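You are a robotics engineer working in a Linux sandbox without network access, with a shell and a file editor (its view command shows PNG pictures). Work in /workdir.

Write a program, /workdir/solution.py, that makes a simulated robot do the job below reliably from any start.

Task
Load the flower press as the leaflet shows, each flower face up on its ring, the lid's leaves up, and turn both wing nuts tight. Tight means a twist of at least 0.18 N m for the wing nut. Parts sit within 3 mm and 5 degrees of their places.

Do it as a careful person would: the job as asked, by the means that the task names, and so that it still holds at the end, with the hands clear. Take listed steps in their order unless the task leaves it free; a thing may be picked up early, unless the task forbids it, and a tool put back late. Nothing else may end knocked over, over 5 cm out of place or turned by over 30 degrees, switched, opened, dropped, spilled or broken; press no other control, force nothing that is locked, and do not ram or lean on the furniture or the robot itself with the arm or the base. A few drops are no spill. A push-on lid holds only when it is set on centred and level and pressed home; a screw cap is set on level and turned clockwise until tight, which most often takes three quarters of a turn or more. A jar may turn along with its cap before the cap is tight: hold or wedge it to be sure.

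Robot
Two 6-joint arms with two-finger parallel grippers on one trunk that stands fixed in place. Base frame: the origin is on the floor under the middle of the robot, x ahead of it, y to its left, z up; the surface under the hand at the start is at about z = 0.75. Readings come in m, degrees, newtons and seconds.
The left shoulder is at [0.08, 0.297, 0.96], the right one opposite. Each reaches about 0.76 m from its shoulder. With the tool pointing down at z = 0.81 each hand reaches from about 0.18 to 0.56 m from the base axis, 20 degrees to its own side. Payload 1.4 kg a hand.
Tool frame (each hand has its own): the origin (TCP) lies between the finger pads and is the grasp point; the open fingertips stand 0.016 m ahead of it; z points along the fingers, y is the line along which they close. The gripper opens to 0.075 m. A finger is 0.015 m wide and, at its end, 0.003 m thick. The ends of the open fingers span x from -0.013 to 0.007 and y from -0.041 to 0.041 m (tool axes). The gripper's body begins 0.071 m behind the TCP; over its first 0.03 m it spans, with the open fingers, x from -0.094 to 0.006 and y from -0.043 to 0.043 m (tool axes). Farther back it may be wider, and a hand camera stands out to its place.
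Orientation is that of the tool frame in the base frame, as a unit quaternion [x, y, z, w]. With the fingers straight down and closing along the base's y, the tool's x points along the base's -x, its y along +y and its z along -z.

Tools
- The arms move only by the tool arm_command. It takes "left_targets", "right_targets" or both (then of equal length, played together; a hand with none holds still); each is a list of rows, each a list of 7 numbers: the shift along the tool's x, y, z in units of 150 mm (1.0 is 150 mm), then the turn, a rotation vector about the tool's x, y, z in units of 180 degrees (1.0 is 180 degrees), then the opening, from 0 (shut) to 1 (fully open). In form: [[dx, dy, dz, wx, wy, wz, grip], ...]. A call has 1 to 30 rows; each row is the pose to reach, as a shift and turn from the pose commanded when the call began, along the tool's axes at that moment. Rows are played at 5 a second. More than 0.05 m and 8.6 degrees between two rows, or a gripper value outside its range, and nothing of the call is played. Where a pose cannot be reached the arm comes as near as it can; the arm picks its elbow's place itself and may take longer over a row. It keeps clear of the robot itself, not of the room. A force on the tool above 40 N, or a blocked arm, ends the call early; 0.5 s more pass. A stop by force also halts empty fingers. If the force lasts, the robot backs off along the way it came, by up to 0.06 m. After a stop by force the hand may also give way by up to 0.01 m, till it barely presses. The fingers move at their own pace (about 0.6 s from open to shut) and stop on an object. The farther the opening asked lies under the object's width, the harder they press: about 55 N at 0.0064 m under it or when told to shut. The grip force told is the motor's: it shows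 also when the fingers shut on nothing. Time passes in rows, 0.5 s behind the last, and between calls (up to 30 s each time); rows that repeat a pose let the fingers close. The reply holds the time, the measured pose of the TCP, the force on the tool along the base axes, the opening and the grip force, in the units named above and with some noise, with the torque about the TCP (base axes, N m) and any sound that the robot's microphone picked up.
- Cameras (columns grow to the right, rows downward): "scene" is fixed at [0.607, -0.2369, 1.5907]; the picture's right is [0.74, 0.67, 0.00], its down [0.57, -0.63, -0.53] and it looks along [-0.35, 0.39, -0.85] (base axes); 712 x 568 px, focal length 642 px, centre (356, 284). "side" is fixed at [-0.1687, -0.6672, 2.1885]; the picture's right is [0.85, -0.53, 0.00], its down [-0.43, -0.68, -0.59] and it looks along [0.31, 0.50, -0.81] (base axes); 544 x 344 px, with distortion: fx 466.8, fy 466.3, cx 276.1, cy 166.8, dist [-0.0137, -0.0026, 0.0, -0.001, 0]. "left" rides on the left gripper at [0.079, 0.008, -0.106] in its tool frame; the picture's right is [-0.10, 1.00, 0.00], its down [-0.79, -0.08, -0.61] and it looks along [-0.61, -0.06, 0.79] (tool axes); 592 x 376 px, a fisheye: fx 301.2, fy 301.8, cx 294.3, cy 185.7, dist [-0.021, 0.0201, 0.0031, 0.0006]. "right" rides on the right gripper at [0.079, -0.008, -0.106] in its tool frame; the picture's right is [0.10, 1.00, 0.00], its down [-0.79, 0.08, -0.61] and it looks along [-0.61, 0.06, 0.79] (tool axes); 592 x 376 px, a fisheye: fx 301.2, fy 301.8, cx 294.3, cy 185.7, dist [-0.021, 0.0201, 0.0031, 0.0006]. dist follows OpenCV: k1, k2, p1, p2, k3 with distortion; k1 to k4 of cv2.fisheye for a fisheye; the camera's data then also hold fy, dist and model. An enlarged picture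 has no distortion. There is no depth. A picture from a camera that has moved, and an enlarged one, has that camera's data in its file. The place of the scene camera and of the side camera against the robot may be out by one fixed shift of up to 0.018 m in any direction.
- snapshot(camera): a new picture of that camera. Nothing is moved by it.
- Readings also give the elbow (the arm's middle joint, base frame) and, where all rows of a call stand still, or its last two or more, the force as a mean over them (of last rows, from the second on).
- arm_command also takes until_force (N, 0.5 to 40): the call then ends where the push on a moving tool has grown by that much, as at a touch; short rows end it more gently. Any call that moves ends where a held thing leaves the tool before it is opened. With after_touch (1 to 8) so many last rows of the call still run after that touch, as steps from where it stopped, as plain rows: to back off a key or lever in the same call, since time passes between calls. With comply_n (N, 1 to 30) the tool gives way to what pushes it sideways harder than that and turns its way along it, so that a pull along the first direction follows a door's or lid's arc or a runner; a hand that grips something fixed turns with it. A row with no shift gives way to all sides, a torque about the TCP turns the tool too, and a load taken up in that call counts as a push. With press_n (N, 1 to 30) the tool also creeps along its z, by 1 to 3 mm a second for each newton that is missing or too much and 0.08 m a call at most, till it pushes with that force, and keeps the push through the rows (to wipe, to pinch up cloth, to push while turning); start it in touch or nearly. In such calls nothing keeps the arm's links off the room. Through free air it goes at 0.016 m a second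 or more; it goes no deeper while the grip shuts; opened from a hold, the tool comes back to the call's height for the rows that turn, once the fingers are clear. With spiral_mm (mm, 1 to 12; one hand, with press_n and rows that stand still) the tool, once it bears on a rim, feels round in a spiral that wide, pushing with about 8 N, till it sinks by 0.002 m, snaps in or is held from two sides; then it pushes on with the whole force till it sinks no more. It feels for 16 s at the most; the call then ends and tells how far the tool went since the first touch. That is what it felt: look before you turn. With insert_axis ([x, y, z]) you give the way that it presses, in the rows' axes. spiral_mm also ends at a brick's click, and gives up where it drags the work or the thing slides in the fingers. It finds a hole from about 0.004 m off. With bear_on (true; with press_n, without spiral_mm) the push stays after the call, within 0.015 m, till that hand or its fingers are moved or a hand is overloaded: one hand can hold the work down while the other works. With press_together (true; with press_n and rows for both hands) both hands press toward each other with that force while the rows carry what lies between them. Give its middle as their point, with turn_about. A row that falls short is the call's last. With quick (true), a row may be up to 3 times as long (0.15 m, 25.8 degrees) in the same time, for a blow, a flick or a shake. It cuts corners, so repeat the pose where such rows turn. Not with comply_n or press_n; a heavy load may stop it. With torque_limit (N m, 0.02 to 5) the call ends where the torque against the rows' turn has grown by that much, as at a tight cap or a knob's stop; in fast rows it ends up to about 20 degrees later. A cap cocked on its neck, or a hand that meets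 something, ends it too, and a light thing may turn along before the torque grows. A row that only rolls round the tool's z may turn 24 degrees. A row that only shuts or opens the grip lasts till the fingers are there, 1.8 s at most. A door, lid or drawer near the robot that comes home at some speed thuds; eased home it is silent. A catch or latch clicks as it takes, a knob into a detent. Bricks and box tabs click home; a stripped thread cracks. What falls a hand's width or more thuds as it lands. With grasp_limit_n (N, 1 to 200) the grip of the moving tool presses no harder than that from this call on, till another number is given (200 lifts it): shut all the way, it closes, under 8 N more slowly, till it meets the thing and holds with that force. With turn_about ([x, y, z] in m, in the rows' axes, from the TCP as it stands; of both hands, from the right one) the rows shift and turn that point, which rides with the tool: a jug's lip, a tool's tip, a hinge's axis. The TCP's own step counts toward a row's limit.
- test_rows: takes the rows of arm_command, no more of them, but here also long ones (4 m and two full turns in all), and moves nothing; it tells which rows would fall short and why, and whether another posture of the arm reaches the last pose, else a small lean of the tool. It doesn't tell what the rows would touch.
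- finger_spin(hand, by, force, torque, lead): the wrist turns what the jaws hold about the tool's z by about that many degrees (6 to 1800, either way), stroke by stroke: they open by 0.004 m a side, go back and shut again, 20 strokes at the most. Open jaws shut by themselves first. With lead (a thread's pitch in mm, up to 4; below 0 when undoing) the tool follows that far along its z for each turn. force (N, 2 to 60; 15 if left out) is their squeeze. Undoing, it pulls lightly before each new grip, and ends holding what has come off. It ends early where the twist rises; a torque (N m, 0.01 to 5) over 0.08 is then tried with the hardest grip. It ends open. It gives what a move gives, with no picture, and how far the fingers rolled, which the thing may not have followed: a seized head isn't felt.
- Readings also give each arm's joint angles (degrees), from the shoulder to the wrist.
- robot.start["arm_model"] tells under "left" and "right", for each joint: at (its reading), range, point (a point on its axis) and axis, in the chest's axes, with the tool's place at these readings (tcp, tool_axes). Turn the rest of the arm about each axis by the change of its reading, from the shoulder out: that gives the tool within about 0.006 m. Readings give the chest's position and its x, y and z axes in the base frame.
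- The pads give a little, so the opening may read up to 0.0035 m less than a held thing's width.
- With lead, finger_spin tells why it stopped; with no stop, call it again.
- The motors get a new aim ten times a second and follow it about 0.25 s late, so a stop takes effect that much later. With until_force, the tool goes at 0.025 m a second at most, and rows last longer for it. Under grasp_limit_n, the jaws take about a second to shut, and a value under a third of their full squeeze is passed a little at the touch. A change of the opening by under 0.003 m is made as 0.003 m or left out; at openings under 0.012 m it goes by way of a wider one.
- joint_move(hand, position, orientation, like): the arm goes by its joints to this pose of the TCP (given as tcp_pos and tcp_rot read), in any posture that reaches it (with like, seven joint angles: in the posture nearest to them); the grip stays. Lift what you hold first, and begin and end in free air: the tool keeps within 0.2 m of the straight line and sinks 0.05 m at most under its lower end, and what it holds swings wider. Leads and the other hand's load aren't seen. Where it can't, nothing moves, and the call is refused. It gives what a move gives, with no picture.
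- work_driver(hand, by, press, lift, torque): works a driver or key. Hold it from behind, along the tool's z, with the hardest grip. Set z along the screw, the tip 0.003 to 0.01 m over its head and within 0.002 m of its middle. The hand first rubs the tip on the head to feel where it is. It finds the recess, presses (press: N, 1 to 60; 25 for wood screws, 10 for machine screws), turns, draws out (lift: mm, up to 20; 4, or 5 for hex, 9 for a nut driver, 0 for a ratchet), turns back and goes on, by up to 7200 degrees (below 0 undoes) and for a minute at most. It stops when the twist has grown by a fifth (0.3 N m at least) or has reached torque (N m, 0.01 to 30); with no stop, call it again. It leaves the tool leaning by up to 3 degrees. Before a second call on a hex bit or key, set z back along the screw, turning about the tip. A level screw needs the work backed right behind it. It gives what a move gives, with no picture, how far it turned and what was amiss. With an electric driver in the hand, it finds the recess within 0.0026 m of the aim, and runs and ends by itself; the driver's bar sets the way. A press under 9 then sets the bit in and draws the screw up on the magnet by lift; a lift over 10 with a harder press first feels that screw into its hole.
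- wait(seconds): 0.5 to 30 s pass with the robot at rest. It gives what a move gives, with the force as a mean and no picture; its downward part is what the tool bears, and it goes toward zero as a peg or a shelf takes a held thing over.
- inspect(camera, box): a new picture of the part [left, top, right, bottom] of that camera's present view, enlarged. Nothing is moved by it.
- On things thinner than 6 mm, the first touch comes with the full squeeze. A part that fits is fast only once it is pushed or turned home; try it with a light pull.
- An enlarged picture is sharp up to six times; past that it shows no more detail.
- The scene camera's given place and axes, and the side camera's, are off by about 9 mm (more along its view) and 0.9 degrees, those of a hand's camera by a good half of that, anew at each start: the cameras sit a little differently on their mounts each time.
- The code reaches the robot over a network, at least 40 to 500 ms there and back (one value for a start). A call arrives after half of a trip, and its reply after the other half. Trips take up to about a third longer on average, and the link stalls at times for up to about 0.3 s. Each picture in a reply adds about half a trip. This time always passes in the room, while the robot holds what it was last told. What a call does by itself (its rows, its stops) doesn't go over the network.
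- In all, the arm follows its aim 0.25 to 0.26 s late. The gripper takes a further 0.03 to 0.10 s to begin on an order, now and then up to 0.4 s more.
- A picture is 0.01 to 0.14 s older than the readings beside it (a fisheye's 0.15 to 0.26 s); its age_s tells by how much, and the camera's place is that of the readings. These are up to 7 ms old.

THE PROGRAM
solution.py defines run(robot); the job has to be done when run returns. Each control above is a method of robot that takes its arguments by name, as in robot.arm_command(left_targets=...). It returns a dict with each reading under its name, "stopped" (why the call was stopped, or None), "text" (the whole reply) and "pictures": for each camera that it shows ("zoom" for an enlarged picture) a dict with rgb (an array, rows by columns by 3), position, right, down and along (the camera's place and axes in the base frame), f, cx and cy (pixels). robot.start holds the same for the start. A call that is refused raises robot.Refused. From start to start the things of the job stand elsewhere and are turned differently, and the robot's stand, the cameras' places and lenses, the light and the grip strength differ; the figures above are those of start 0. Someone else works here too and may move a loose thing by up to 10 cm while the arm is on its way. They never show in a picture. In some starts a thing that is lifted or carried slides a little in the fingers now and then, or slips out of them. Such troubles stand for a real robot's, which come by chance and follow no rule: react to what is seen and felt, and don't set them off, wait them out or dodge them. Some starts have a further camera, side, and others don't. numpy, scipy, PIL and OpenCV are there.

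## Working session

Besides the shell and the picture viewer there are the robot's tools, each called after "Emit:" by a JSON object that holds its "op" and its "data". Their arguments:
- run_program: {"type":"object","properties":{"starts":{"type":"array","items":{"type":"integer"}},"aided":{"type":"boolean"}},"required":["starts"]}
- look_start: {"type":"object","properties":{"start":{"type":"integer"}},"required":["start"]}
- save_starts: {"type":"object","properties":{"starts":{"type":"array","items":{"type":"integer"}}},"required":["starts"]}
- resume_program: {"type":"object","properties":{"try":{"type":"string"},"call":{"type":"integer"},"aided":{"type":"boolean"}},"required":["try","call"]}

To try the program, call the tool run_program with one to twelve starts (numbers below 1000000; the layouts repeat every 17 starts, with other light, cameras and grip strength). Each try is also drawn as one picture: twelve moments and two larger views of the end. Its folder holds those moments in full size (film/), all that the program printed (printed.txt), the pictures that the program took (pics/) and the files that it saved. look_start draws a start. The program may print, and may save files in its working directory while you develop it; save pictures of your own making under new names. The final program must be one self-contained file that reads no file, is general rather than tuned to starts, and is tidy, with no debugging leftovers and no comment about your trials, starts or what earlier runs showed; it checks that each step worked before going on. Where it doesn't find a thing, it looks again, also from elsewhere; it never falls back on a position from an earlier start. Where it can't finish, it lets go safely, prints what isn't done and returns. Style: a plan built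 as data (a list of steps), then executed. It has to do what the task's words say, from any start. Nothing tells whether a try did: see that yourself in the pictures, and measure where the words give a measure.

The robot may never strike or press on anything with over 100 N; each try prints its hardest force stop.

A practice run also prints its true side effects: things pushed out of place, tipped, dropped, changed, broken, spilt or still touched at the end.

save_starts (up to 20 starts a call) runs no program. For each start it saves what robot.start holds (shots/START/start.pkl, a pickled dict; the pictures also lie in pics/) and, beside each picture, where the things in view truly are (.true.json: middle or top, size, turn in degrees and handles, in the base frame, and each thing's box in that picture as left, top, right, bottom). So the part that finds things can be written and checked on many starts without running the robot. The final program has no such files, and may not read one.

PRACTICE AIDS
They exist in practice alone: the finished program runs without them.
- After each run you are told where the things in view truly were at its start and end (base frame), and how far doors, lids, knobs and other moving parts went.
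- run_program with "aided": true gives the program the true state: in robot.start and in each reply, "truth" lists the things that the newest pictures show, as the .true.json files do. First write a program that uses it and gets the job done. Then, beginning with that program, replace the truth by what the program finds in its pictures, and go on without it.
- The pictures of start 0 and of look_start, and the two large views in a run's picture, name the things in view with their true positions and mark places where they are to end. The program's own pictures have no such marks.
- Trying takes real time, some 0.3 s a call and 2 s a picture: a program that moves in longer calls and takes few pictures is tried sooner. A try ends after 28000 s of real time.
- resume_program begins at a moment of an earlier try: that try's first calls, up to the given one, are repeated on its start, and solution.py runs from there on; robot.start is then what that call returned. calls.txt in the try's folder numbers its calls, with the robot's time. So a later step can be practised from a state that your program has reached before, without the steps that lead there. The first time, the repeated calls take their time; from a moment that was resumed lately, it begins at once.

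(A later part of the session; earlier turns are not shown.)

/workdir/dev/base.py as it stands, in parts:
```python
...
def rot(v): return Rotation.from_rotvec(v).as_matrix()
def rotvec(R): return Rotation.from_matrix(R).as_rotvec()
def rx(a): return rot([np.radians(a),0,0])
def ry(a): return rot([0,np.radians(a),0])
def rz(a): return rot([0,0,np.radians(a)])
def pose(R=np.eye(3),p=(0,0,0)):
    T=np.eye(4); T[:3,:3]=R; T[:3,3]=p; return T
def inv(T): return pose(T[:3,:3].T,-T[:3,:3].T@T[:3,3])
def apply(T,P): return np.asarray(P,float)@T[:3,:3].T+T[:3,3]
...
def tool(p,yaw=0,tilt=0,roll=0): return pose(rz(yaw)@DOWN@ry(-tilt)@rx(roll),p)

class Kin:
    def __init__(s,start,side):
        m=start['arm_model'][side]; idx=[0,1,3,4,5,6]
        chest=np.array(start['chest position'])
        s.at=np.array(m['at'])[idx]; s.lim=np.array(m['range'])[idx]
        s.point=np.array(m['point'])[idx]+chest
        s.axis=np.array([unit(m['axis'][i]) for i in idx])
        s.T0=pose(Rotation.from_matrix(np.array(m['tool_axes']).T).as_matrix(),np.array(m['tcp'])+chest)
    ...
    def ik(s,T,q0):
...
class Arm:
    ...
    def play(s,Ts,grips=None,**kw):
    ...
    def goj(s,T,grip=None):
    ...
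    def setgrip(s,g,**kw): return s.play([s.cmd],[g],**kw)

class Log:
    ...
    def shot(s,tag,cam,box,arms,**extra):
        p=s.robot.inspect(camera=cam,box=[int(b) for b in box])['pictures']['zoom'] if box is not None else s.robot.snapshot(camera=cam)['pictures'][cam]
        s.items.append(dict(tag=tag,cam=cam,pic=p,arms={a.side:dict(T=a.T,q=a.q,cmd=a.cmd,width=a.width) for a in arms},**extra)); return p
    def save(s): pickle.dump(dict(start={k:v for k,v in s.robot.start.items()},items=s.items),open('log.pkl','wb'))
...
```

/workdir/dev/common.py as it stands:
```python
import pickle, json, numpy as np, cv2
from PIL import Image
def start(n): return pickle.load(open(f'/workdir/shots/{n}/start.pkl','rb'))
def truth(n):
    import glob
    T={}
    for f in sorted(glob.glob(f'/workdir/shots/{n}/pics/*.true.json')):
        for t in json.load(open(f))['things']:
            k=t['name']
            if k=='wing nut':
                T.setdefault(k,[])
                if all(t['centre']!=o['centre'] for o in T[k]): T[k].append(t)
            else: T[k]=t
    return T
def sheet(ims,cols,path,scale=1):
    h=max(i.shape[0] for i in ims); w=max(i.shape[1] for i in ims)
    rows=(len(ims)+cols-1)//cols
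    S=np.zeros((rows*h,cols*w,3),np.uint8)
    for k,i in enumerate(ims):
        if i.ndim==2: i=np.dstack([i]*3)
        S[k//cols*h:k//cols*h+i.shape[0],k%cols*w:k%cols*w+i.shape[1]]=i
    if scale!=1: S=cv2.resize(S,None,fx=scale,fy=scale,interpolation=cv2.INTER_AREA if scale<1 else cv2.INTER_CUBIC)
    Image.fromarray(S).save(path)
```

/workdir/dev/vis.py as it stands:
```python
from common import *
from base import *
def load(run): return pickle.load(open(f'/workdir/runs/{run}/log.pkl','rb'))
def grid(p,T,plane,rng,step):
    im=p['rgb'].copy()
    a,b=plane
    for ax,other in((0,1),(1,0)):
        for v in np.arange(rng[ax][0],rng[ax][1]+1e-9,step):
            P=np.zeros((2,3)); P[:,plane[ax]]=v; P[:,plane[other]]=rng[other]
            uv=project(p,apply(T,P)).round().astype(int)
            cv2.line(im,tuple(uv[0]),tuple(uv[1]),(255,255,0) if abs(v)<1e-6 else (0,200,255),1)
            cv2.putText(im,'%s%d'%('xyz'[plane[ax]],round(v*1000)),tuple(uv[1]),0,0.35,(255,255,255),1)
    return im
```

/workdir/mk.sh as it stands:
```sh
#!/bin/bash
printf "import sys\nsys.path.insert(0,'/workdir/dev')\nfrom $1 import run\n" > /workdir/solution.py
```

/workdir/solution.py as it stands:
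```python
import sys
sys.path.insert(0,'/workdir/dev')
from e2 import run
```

View /workdir/v/a.png

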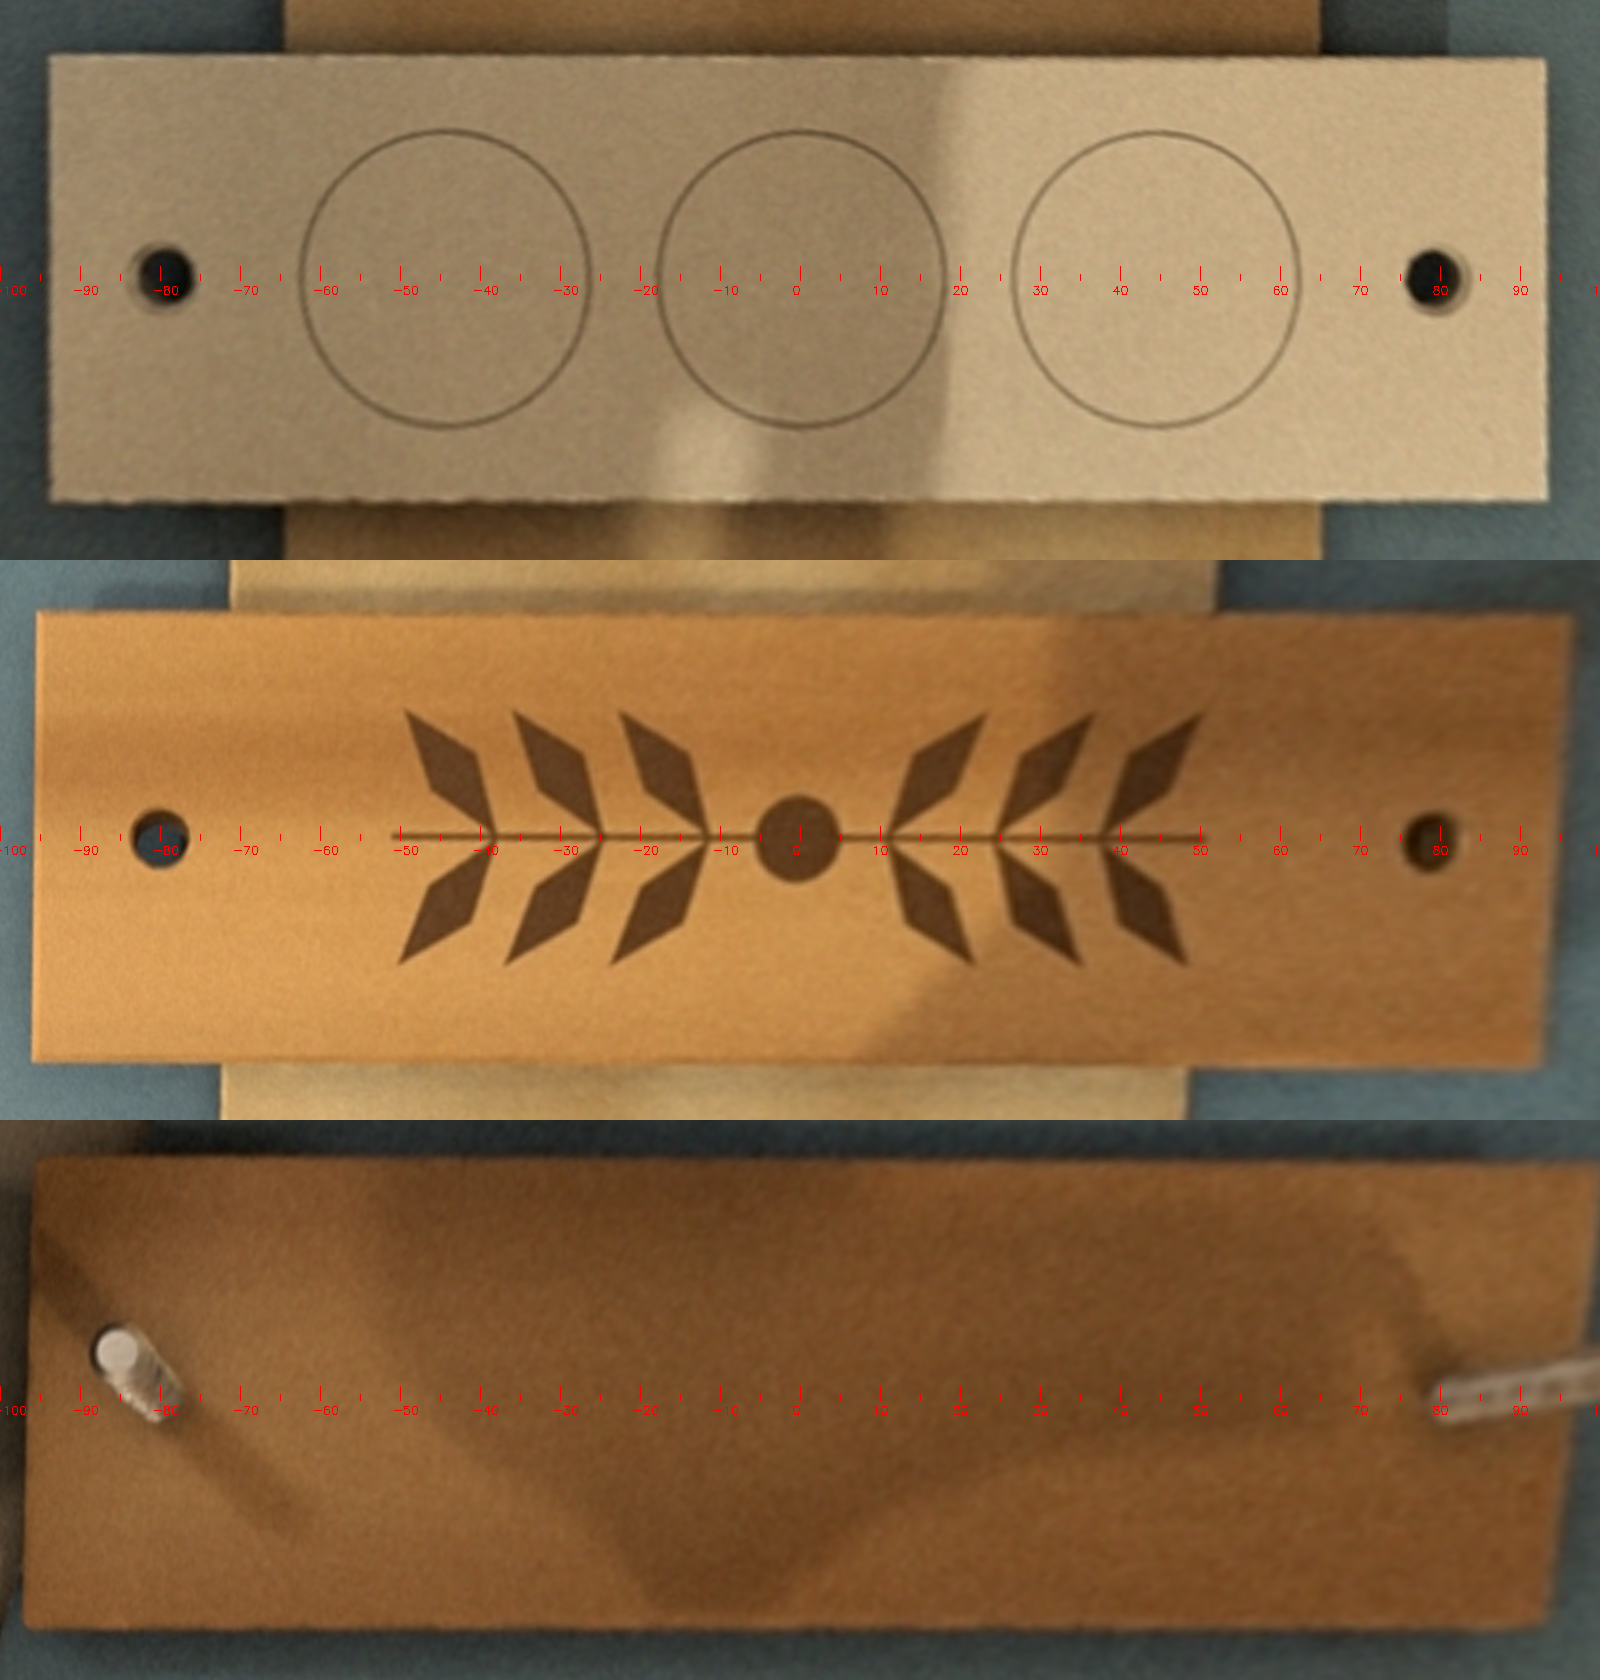

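View /workdir/v/b.png

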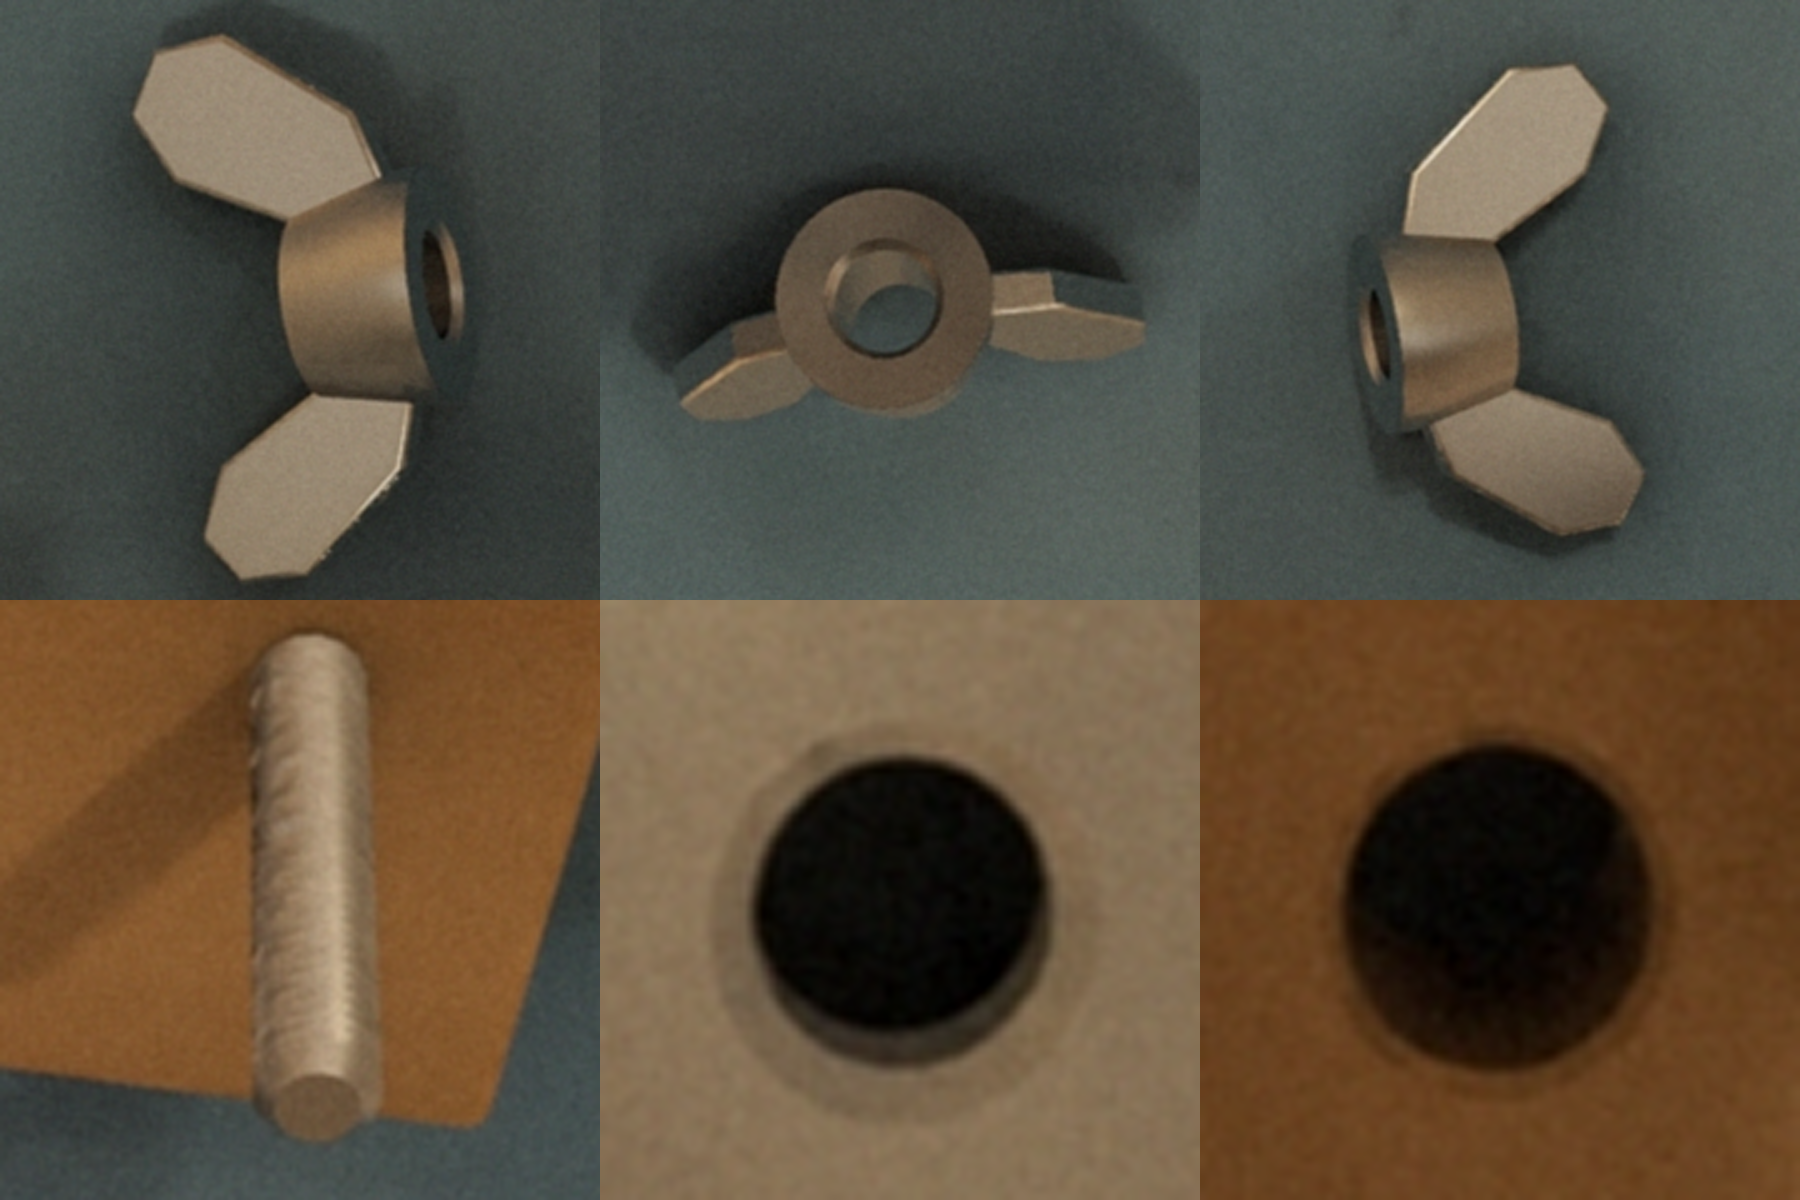

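```bash
cd /workdir
cd dev; cat > vision.py <<'E'
from base import *
MM=1e-3
class Picture:
    def __init__(s,pic):
        s.rgb=pic['rgb']; s.f=pic['f']; s.c=np.array([pic['cx'],pic['cy']])-0.5
        R=Rotation.from_matrix(np.column_stack([pic['right'],pic['down'],pic['along']])).as_matrix()
        s.told=pose(R,pic['position']); s.C=s.told; s.h,s.w=s.rgb.shape[:2]
        g=np.log(cv2.GaussianBlur(s.rgb.astype(np.float32),(0,0),0.7)+12)
        s.feat=np.dstack([g.mean(2),1.5*(g[...,0]-g[...,1]),1.5*(g[...,1]-g[...,2])])
        s.hidden=np.zeros((s.h,s.w),np.uint8)
    def pixel(s,Q): return s.f*Q[...,:2]/np.maximum(Q[...,2:],1e-3)+s.c
    def sample(s,img,uv,mode=cv2.INTER_LINEAR):
        uv=np.asarray(uv,np.float32); flat=uv.reshape(-1,uv.shape[-2],2)
        out=cv2.remap(img,flat,None,mode,borderMode=cv2.BORDER_REPLICATE)
        return out.reshape(uv.shape[:-1]+img.shape[2:])
    def sees(s,uv,margin=3):
        ok=(uv>=margin).all(-1)&(uv[...,0]<s.w-1-margin)&(uv[...,1]<s.h-1-margin)
        return ok&(s.sample(s.hidden,uv,cv2.INTER_NEAREST)==0)

STEP,LINE=0,1
def segment(a,b,gap,kind=STEP,weight=1.0):
    a,b=np.array(a,float),np.array(b,float); L=np.linalg.norm(b-a); n=max(1,int(L/gap))
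    P=a+(b-a)*((np.arange(n)+0.5)/n)[:,None]
    return np.column_stack([P,np.tile([*(b-a)/L,kind,weight],(n,1))])
def circle(c,r,n,kind=STEP,weight=1.0):
    t=np.arange(n)*2*np.pi/n; z=np.zeros(n)
    return np.column_stack([np.array(c)+r*np.column_stack([np.cos(t),np.sin(t),z]),-np.sin(t),np.cos(t),z,z+kind,z+weight])
def box_outline(eye,L,W,H,gap=4*MM):
    corners=np.array([[-L,-W,0],[L,-W,0],[L,W,0],[-L,W,0]])/2; out=[]
    for a,b in zip(corners,np.roll(corners,-1,0)):
        drop=[0,0,-H*(np.cross(b-a,[0,0,1])@(eye-a)>0)]
        out.append(segment(a+drop,b+drop,gap))
    return np.vstack(out)
HOLE=80*MM
def holes(r=3.75*MM,z=-1.0*MM): return np.vstack([circle([x,0,z],r,12,weight=0.5) for x in (-HOLE,HOLE)])
RINGS=np.vstack([circle([x*MM,0,0],18.2*MM,28,LINE) for x in (-44.5,0,44.5)])
def leaves():
    out=[circle([0,0,0],5.4*MM,12)]
    for sx in (-1,1):
        for sy in (-1,1):
            for x in (11.3,24.5,37.7):
                V=np.array([[x,0,0],[x+8.6,5.6,0],[x+11.6,15.7,0],[x+3,10.2,0]])*[sx,sy,1]*MM
                out+=[segment(.8*a+.2*b,.2*a+.8*b,5*MM) for a,b in zip(V,np.roll(V,-1,0))]
    return np.vstack(out)
LEAVES=leaves()
def white(eye): return np.vstack([box_outline(eye,.186,.054,.005),holes(),RINGS])
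def green(eye): return np.vstack([box_outline(eye,.186,.054,.005),holes()])
def lid(eye): return np.vstack([box_outline(eye,.19,.056,.012),holes(),LEAVES])

def search(pic,uv,n,kind,reach):
    k=np.arange(-reach-3,reach+4.0); t=np.column_stack([-n[:,1],n[:,0]])
    prof=sum(pic.sample(pic.feat,uv[:,None]+n[:,None]*k[:,None]+t[:,None]*o) for o in (-1.5,0,1.5))/3
    step=np.linalg.norm(prof[:,3:-1]-prof[:,1:-3],axis=2)
    line=np.maximum(0,(prof[:,:-4,0]+prof[:,4:,0])/2-prof[:,2:-2,0]-np.abs(prof[:,:-4,0]-prof[:,4:,0])/2)*2
    g=np.where(kind[:,None]==LINE,line,step)
    a,b,c=g[:,:-2],g[:,1:-1],g[:,2:]
    peak=(b>=a)&(b>c)&(b>0.05)
    return k[3:-3]+np.where(peak,(a-c)/np.minimum(2*(a-2*b+c),-1e-6),0),np.where(peak,b,0)
def observe(pic,X,shape,reach):
    E=shape(inv(X)[:3,3]); Q=apply(X,E[:,:3]); uv=pic.pixel(Q)
    t=pic.pixel(Q+1e-4*E[:,3:6]@X[:3,:3].T)-uv; t/=np.linalg.norm(t,axis=1)[:,None]+1e-12
    n=np.column_stack([t[:,1],-t[:,0]]); ok=pic.sees(uv)&(Q[:,2]>0.02)
    return E[ok],uv[ok],n[ok],len(E)
def fit(pic,X,shape,reaches=(14,9,6,4,3,2),prior=(0.02,0.15)):
    X0=X; pw=np.repeat(1/np.array(prior),3)
    for reach in reaches:
        E,uv,n,total=observe(pic,X,shape,reach)
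        if len(E)<12: return X,0,0,None
        off,g=search(pic,uv,n,E[:,6],reach); aim=(uv*n).sum(1)[:,None]+off
        strength=np.minimum(g/(g.max(1,keepdims=True)+1e-9)*np.minimum(1,g/0.15),0.7)
        for scale in np.geomspace(reach*0.7,max(0.5,reach*0.2),4):
            Q=apply(X,E[:,:3]); r=aim-(pic.pixel(Q)*n).sum(1)[:,None]
            w=strength/(1+(r/scale)**2)**2; j=w.argmax(1); i=np.arange(len(j)); r,w=r[i,j],w[i,j]*E[:,7]
            G=np.column_stack([n,-(n*Q[:,:2]).sum(1)/Q[:,2]])*(pic.f/Q[:,2:])@X[:3,:3]
            J=np.column_stack([G,np.cross(E[:,:3],G)])
            D=inv(X)@X0; back=np.r_[D[:3,3],rotvec(D[:3,:3])]
            H=(J.T*w)@J/scale**2
            d=np.linalg.solve(H+np.diag(pw**2),(J.T*w)@r/scale**2+pw**2*back)
            X=X@pose(rot(d[3:]),d[:3])
    good=(np.abs(r)<1.0)&(w>0.1*E[:,7])
    return X,good.mean(),len(E)/total,(E,uv,n,r,good)
E
cat >> vis.py <<'E'
from vision import *
def draw(pic,X,shape,s=1.5,im=None,col=(255,0,0)):
    if im is None: im=cv2.resize(pic.rgb,None,fx=s,fy=s,interpolation=cv2.INTER_CUBIC)
    E=shape(inv(X)[:3,3]); uv=(pic.pixel(apply(X,E[:,:3]))+.5)*s-.5
    for u in uv:
        if np.abs(u).max()<5000: cv2.circle(im,tuple(np.round(u*16).astype(int).tolist()),16,col,-1,cv2.LINE_AA,4)
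    return im
def fmt(T): return 'p %s r %s'%(np.round(T[:3,3]*1000,1),np.round(np.degrees(rotvec(T[:3,:3])),2))
E
cat > m2.py <<'E'
from vis import *
np.set_printoptions(suppress=True,linewidth=200)
I=load('004_start0')['items']
W={'w':(pose(rz(-91),[.286,.373,.780]),white),'g':(pose(rz(-91),[.381,.3715,.780]),green),'l':(pose(rz(-91),[.476,.370,.787]),lid)}
ims=[]
for it in I[4:18]:
    p=Picture(it['pic']); im=None
    for k,(T,sh) in W.items():
        best=None
        for a in (-7,-5,-3,0):
          for b in (-2,0,2):
            X0=inv(p.told@pose(rx(-a)@ry(b)))@T
            X,q,vis,_=fit(p,X0,sh)
            if best is None or q*vis>best[1]*best[2]: best=X,q,vis,a,b
        X,q,vis,a,b=best
        if q>.6 and vis>.6:
            Tt=T@inv(X)@inv(inv(it['arms']['left']['T'])@p.told)
            Tr=it['arms']['left']['T']
            print(it['tag'],k,'q%.2f v%.2f'%(q,vis),'world dp',np.round((Tt-Tr)[:3,3]*1000,1),'dr',np.round(np.degrees(rotvec(Tt[:3,:3]@Tr[:3,:3].T)),2),'tool',fmt(inv(Tr)@Tt),it['arms']['left']['q'])
            im=draw(p,X,sh,im=im)
    if im is not None: ims.append(im)
sheet([ims[i] for i in (1,6,11,13)],2,'../v/a.png')
E
time python3 m2.py
```

```text
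L0 w q0.70 v0.95 world dp [1.9 2.2 0.5] dr [ 1.48  3.76 -3.34] tool p [ 2.3  1.8 -0.5] r [3.77 1.43 3.34] [  0.7   1.6 139.5  38.7  90.  -90. ]
L0 g q0.76 v0.73 world dp [0.3 2.5 2.1] dr [ 2.32  3.63 -2.93] tool p [ 2.5  0.3 -2.1] r [3.66 2.27 2.94] [  0.7   1.6 139.5  38.7  90.  -90. ]
L1 w q0.68 v0.92 world dp [2.4 2.2 1.4] dr [ 1.5   3.32 -3.4 ] tool p [ 2.3  2.4 -1.4] r [3.34 1.45 3.41] [  0.6   7.2 142.4  30.4  90.  -90.2]
L1 g q0.77 v0.64 world dp [0.  6.4 5.5] dr [ 1.7   4.36 -3.5 ] tool p [ 6.4 -0.1 -5.5] r [4.39 1.62 3.5 ] [  0.6   7.2 142.4  30.4  90.  -90.2]
L2 w q0.67 v0.92 world dp [2.5 0.9 1.3] dr [ 1.43  3.34 -3.61] tool p [ 0.9  2.5 -1.3] r [3.37 1.37 3.61] [ -0.3   7.3 142.4  30.4  90.  -91.4]
L2 g q0.78 v0.65 world dp [0.4 5.9 9.1] dr [ 1.63  5.83 -3.68] tool p [ 5.9  0.3 -9.1] r [5.86 1.51 3.68] [ -0.3   7.3 142.4  30.4  90.  -91.4]
L3 w q0.69 v0.92 world dp [2.6 2.6 1.3] dr [ 1.49  3.34 -3.36] tool p [ 2.6  2.5 -1.3] r [3.37 1.42 3.36] [  0.7   7.3 142.4  30.3  90.  -90.4]
L3 g q0.73 v0.63 world dp [ 0.4  3.7 -4. ] dr [ 1.82  0.74 -3.36] tool p [3.7 0.3 4. ] r [0.78 1.81 3.36] [  0.7   7.3 142.4  30.3  90.  -90.4]
L4 w q0.66 v0.92 world dp [3.1 2.6 1.2] dr [ 1.47  4.04 -3.37] tool p [ 2.7  3.  -1.2] r [4.07 1.4  3.37] [  0.9   8.1 141.5  30.4  90.  -90.3]
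L4 g q0.74 v0.65 world dp [0.7 4.6 0.3] dr [ 1.82  2.47 -3.37] tool p [ 4.6  0.6 -0.3] r [2.51 1.78 3.37] [  0.9   8.1 141.5  30.4  90.  -90.3]
L5 w q0.67 v0.91 world dp [2.4 2.4 1.5] dr [ 1.53  3.21 -3.39] tool p [ 2.4  2.4 -1.5] r [3.24 1.48 3.38] [  0.9   7.6 142.3  30.4  90.  -90.3]
L5 g q0.74 v0.63 world dp [0.3 6.3 7.3] dr [ 1.9   5.12 -3.36] tool p [ 6.3  0.1 -7.3] r [5.16 1.81 3.35] [  0.9   7.6 142.3  30.4  90.  -90.3]
L6 w q0.66 v1.00 world dp [ 0.  -5.6  2.5] dr [ 0.22  4.41 -3.66] tool p [-0.1 -5.6 -2.5] r [-0.16  4.4   3.67] [-12.4  17.1 115.4  47.2  90.  -13. ]
L6 g q0.68 v1.00 world dp [-2.3 -4.8  2.4] dr [-0.05  3.06 -3.86] tool p [ 2.3 -4.8 -2.4] r [0.11 3.05 3.87] [-12.4  17.1 115.4  47.2  90.  -13. ]
L7 w q0.63 v1.00 world dp [-0.5 -9.6  1.5] dr [-0.03  4.14 -3.66] tool p [ 7.1 -6.5 -1.5] r [-2.9   2.95  3.66] [-18.3  17.3 115.5  47.4  90.1  26.4]
L7 g q0.68 v1.00 world dp [-6.8 -9.6 -4.9] dr [-0.12 -1.08 -3.65] tool p [11.6 -2.   5. ] r [ 0.84 -0.7   3.65] [-18.3  17.3 115.5  47.4  90.1  26.4]
L8 w q0.69 v1.00 world dp [  0.5 -14.2  -0.6] dr [-0.77  3.75 -3.67] tool p [14.2 -0.9  0.7] r [-3.74  0.84  3.67] [-28.2   9.  131.5  39.9  90.1  60.3]
L8 g q0.61 v0.89 world dp [-0.4 -9.9 -8.2] dr [-0.68  0.75 -3.48] tool p [9.8 0.1 8.2] r [-0.74  0.67  3.48] [-28.2   9.  131.5  39.9  90.1  60.3]
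L9 w q0.67 v1.00 world dp [-1.4 -9.2 -2.5] dr [-0.02  4.77 -3.16] tool p [ 9.5  1.2 -0.8] r [-3.44  0.1   4.57] [-16.    1.7 138.2  34.4 108.7  71.8]
L10 w q0.69 v1.00 world dp [  4.1 -15.8   3.2] dr [-1.45  2.66 -3.78] tool p [15.9 -4.5  2.2] r [-3.74  1.5   2.68] [-37.2  20.9 122.9  48.7  74.9  49.9]
L11 g q0.88 v1.00 world dp [ -0.5 -10.6  -0.1] dr [-0.32  3.79 -3.49] tool p [10.6  0.3  0.1] r [-3.8   0.4   3.47] [-19.8  23.4 111.7  44.8  89.7  69.2]
L12 g q0.89 v1.00 world dp [ 2.1 -1.1  0.8] dr [ 1.11  4.43 -3.39] tool p [-1.1  2.1 -0.8] r [4.44 1.05 3.39] [ -4.9  20.  116.9  43.2  90.1 -95.7]
L13 g q0.66 v0.95 world dp [ 3.7 -1.5  0.4] dr [ 1.11  5.21 -3.44] tool p [-1.4  3.7 -0.4] r [5.23 0.99 3.45] [ -3.7  38.6  87.2  54.   90.1 -94.9]
L13 l q0.77 v1.00 world dp [ 2.9 -0.8  0.6] dr [ 0.86  5.24 -3.34] tool p [-0.8  2.9 -0.6] r [5.25 0.74 3.35] [ -3.7  38.6  87.2  54.   90.1 -94.9]
real	0m12.528s
user	0m11.880s
sys	0m0.784s
```

View /workdir/v/a.png

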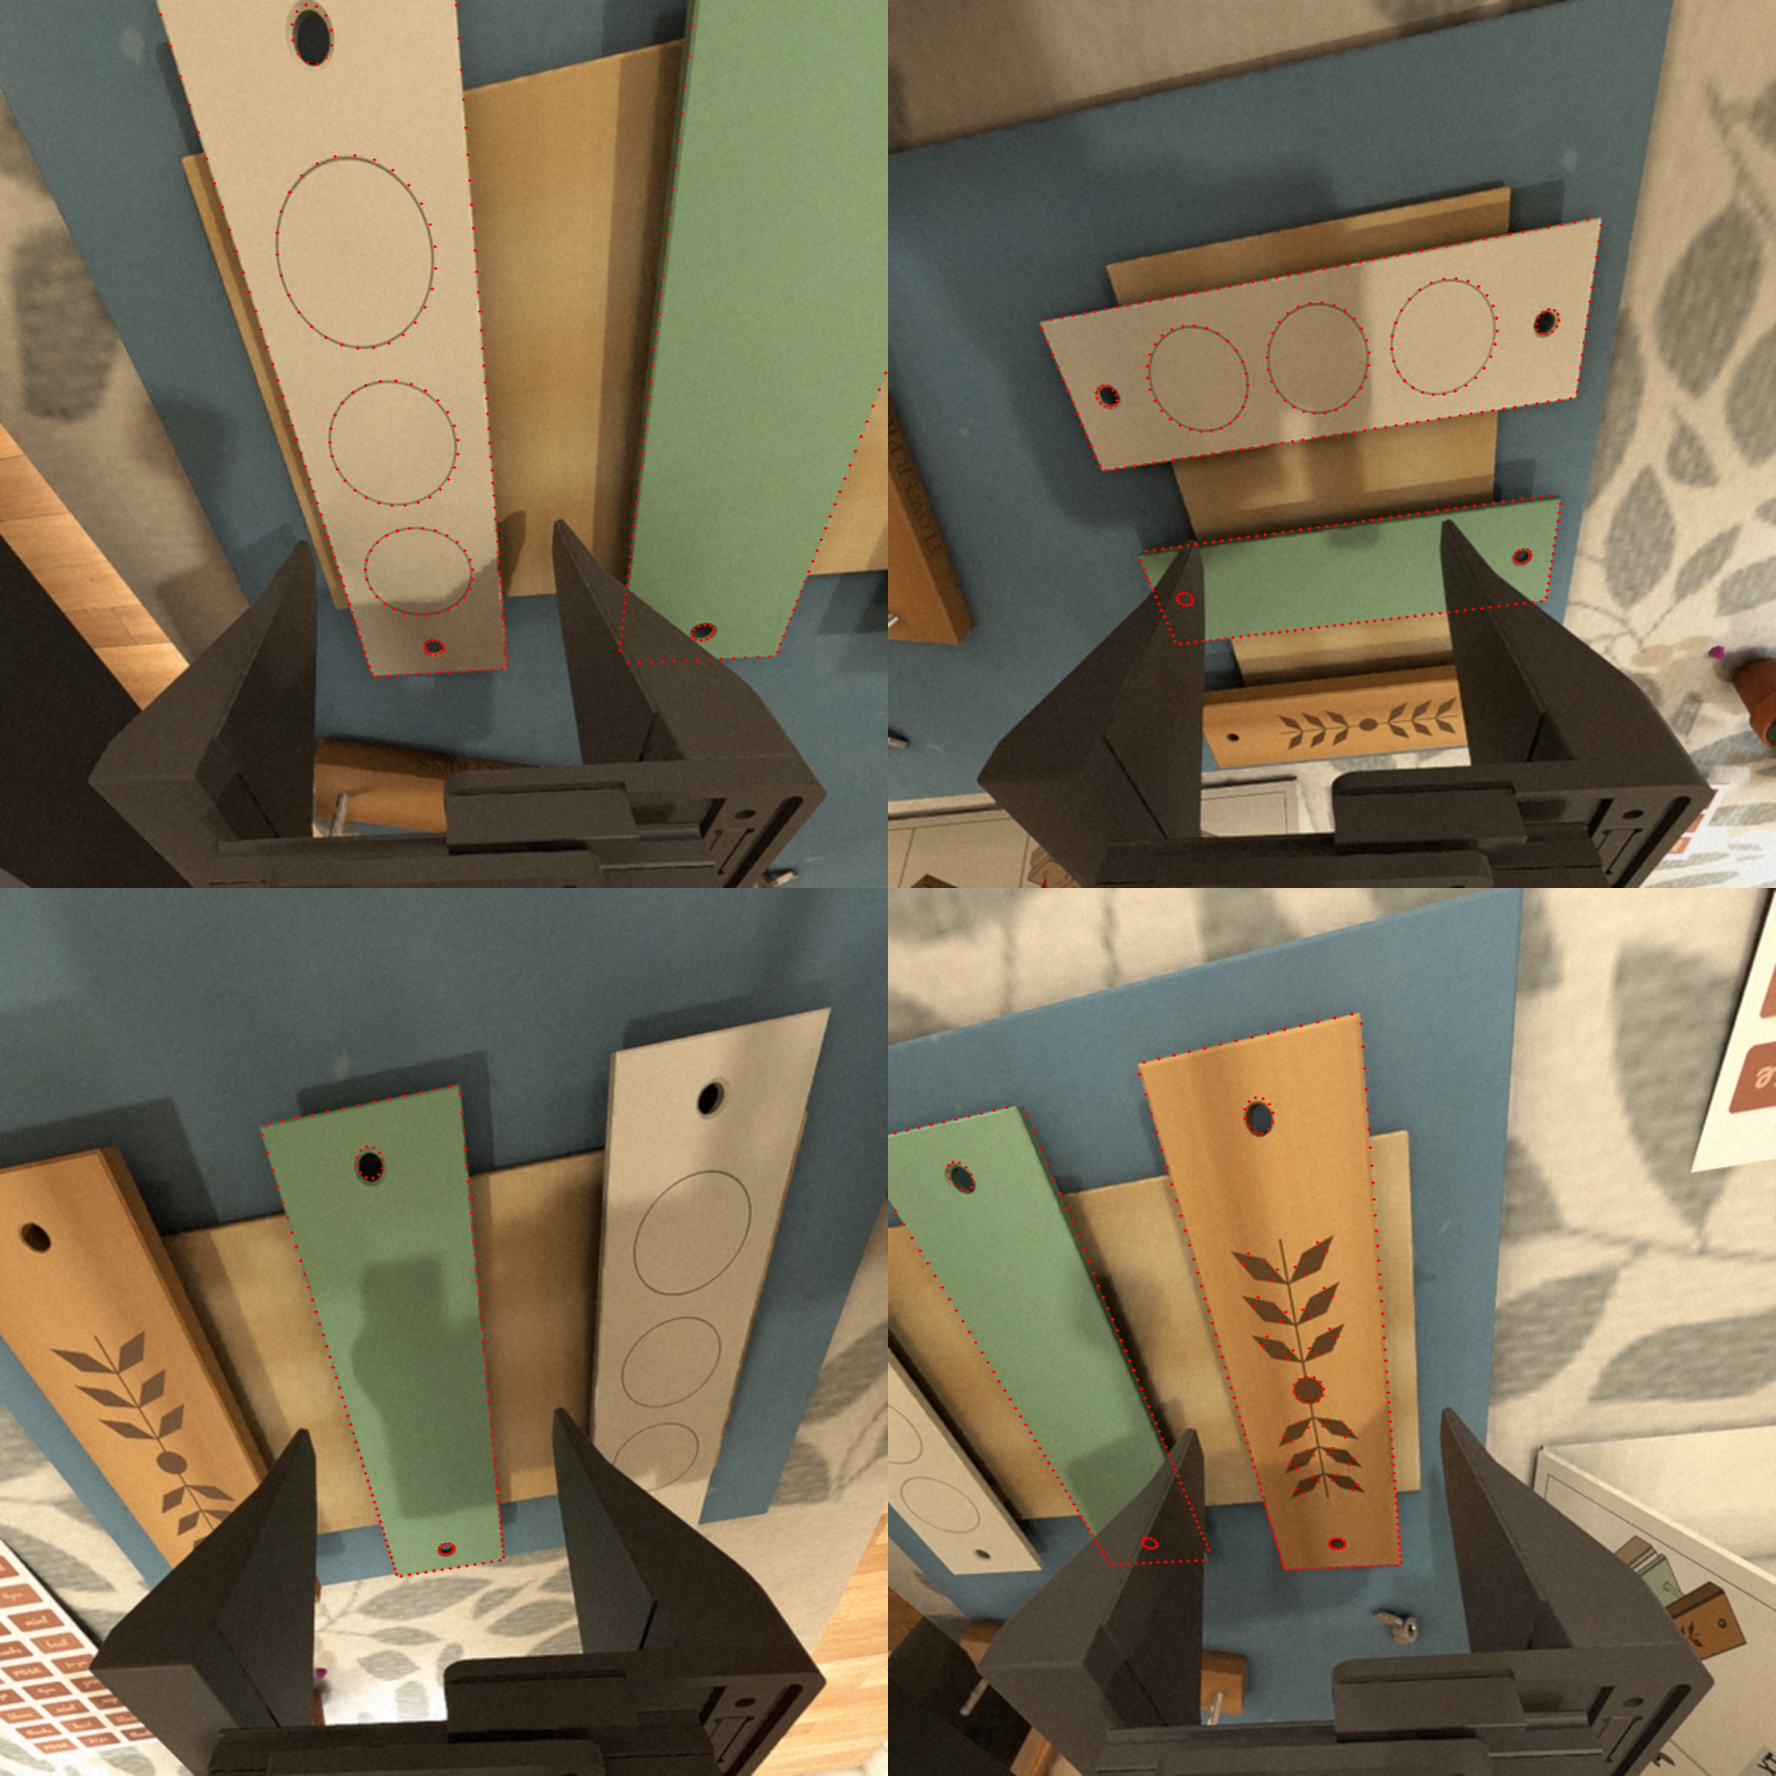

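```bash
cd /workdir/dev; cat > m3.py <<'E'
from vis import *
np.set_printoptions(suppress=True,linewidth=200)
ims=[]
for n in range(17):
    s=start(n); o=''
    for side in('left','right'):
        p=s['pictures'][side]; T=pose(Rotation.from_quat(s[side+'_tcp_rot']).as_matrix(),s[side+'_tcp_pos'])
        o+=fmt(inv(T)@Picture(p).told)+' f%.1f c%.1f,%.1f '%(p['f'],p['cx'],p['cy'])
        if n<8: ims.append(p['rgb'][120:,90:510])
    if n<6: print(n,o,s['pictures']['scene']['f'])
sheet(ims,4,'../v/a.png')
E
python3 m3.py
```

```text
0 p [  80.3    8.1 -106.1] r [-28.45 -31.19  91.9 ] f301.2 c294.3,185.7 p [  79.9   -8.5 -106.5] r [-30.63 -27.48  81.09] f301.2 c294.3,185.7  642.4
1 p [  79.7    8.3 -105.9] r [-28.42 -31.33  91.82] f301.2 c294.3,185.7 p [  80.1   -7.8 -106.6] r [-30.61 -27.65  81.11] f301.2 c294.3,185.7  780.3
2 p [  79.4    7.3 -105.9] r [-28.37 -31.38  91.76] f301.2 c294.3,185.7 p [  79.    -8.2 -106.6] r [-30.53 -27.74  81.14] f301.2 c294.3,185.7  605.4
3 p [  80.1    7.7 -105.4] r [-28.38 -31.47  91.88] f301.2 c294.3,185.7 p [  79.4   -8.3 -106.6] r [-30.45 -27.74  81.09] f301.2 c294.3,185.7  646.5
4 p [  79.5    7.4 -105.9] r [-28.35 -31.54  91.62] f301.2 c294.3,185.7 p [  78.8   -8.1 -106.7] r [-30.51 -27.85  80.94] f301.2 c294.3,185.7  693.6
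5 p [  78.6    7.7 -106.2] r [-28.45 -31.29  91.72] f301.2 c294.3,185.7 p [  79.2   -7.2 -106.8] r [-30.57 -27.72  81.11] f301.2 c294.3,185.7  780.3
```

View /workdir/v/a.png

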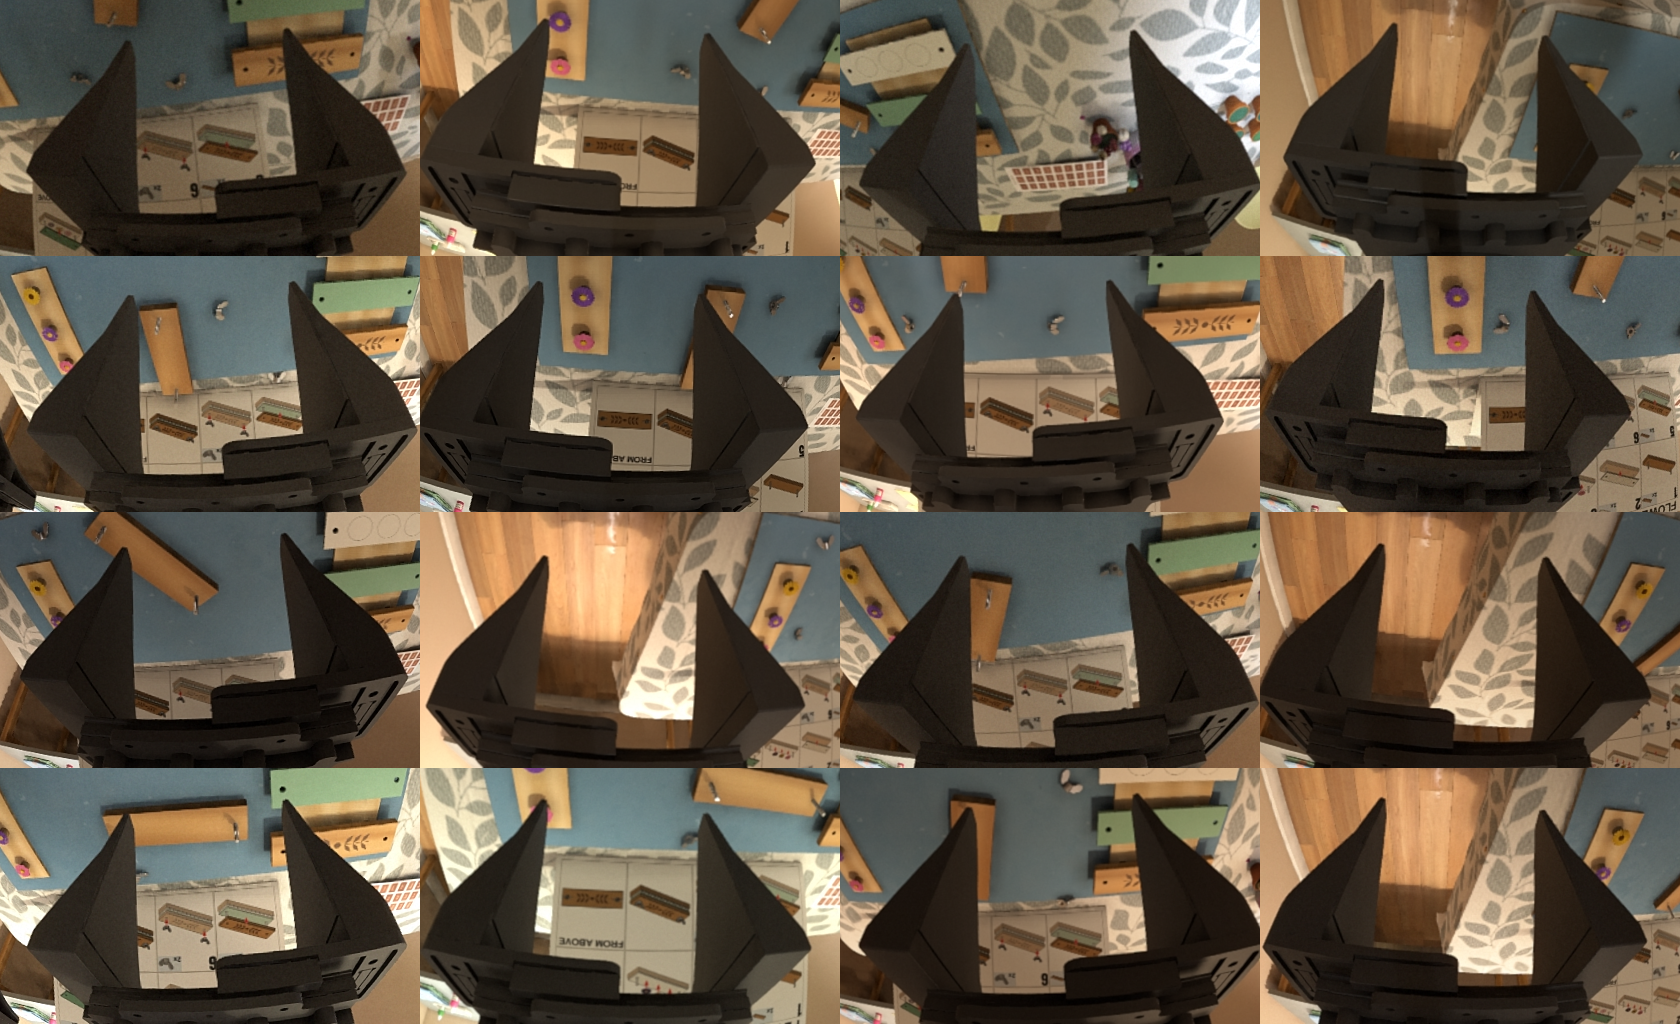

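```bash
cd /workdir/dev; cat > e3.py <<'E'
from base import *
def run(robot):
    L,R=Arm(robot,'left'),Arm(robot,'right'); log=Log(robot)
    T={t['name']:t for t in robot.start['truth']}
    G=np.array(T['green blotting pad']['centre']); B=np.array(T['press base']['centre']); A=np.array(T['purple aster']['centre'])
    rng=np.random.default_rng(1)
    try:
        R.goj(tool([0.38,A[1]+0.08,0.86],10))
        for g in (1,0.45,0):
            R.setgrip(g); log.shot('f','right',[130,100,460,376],[L,R])
        R.goj(tool([0.3,-0.35,0.95],0),1)
        L.goj(tool([0.38,G[1]-0.18,0.86],-10))
        for g in (1,0.45,0):
            L.setgrip(g); log.shot('f','left',[130,100,460,376],[L,R])
        L.grip=1; k=0
        for yaw in (-110,-85,-60,-30,0,30,60,85):
            n=0
            while n<3:
                X=tool([0,0,0],yaw+rng.uniform(-10,10),rng.uniform(-30,30),rng.uniform(-25,25)); ray=X[:3,:3]@[-np.sin(.3),0,np.cos(.3)]
                X[:3,3]=G+[rng.uniform(-.05,.0),0,0]-ray*rng.uniform(.2,.26)-X[:3,:3]@[.0795,0,-.106]
                q=L.kin.ik(X,L.q); k+=1
                if k>3000: break
                if q is None or X[2,3]<0.84 or apply(X,[-.1,0,-.06])[0]>G[0]+0.2: continue
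                L.goj(X); n+=1; log.shot('L','left',[90,0,500,250],[L,R])
        X=tool([G[0]-0.03,G[1]-.03,0.86],-88); L.goj(X)
        for d in np.eye(6)[[0,1,2,5]]:
            for sg in (1,-1):
                D=X@pose(rot(d[3:]*sg*.13),d[:3]*sg*.015)
                L.play([D,D,D,X]); log.shot('B','left',[90,0,500,250],[L,R])
    finally: log.save()
E
../mk.sh e3
```

```text
(no output)
```

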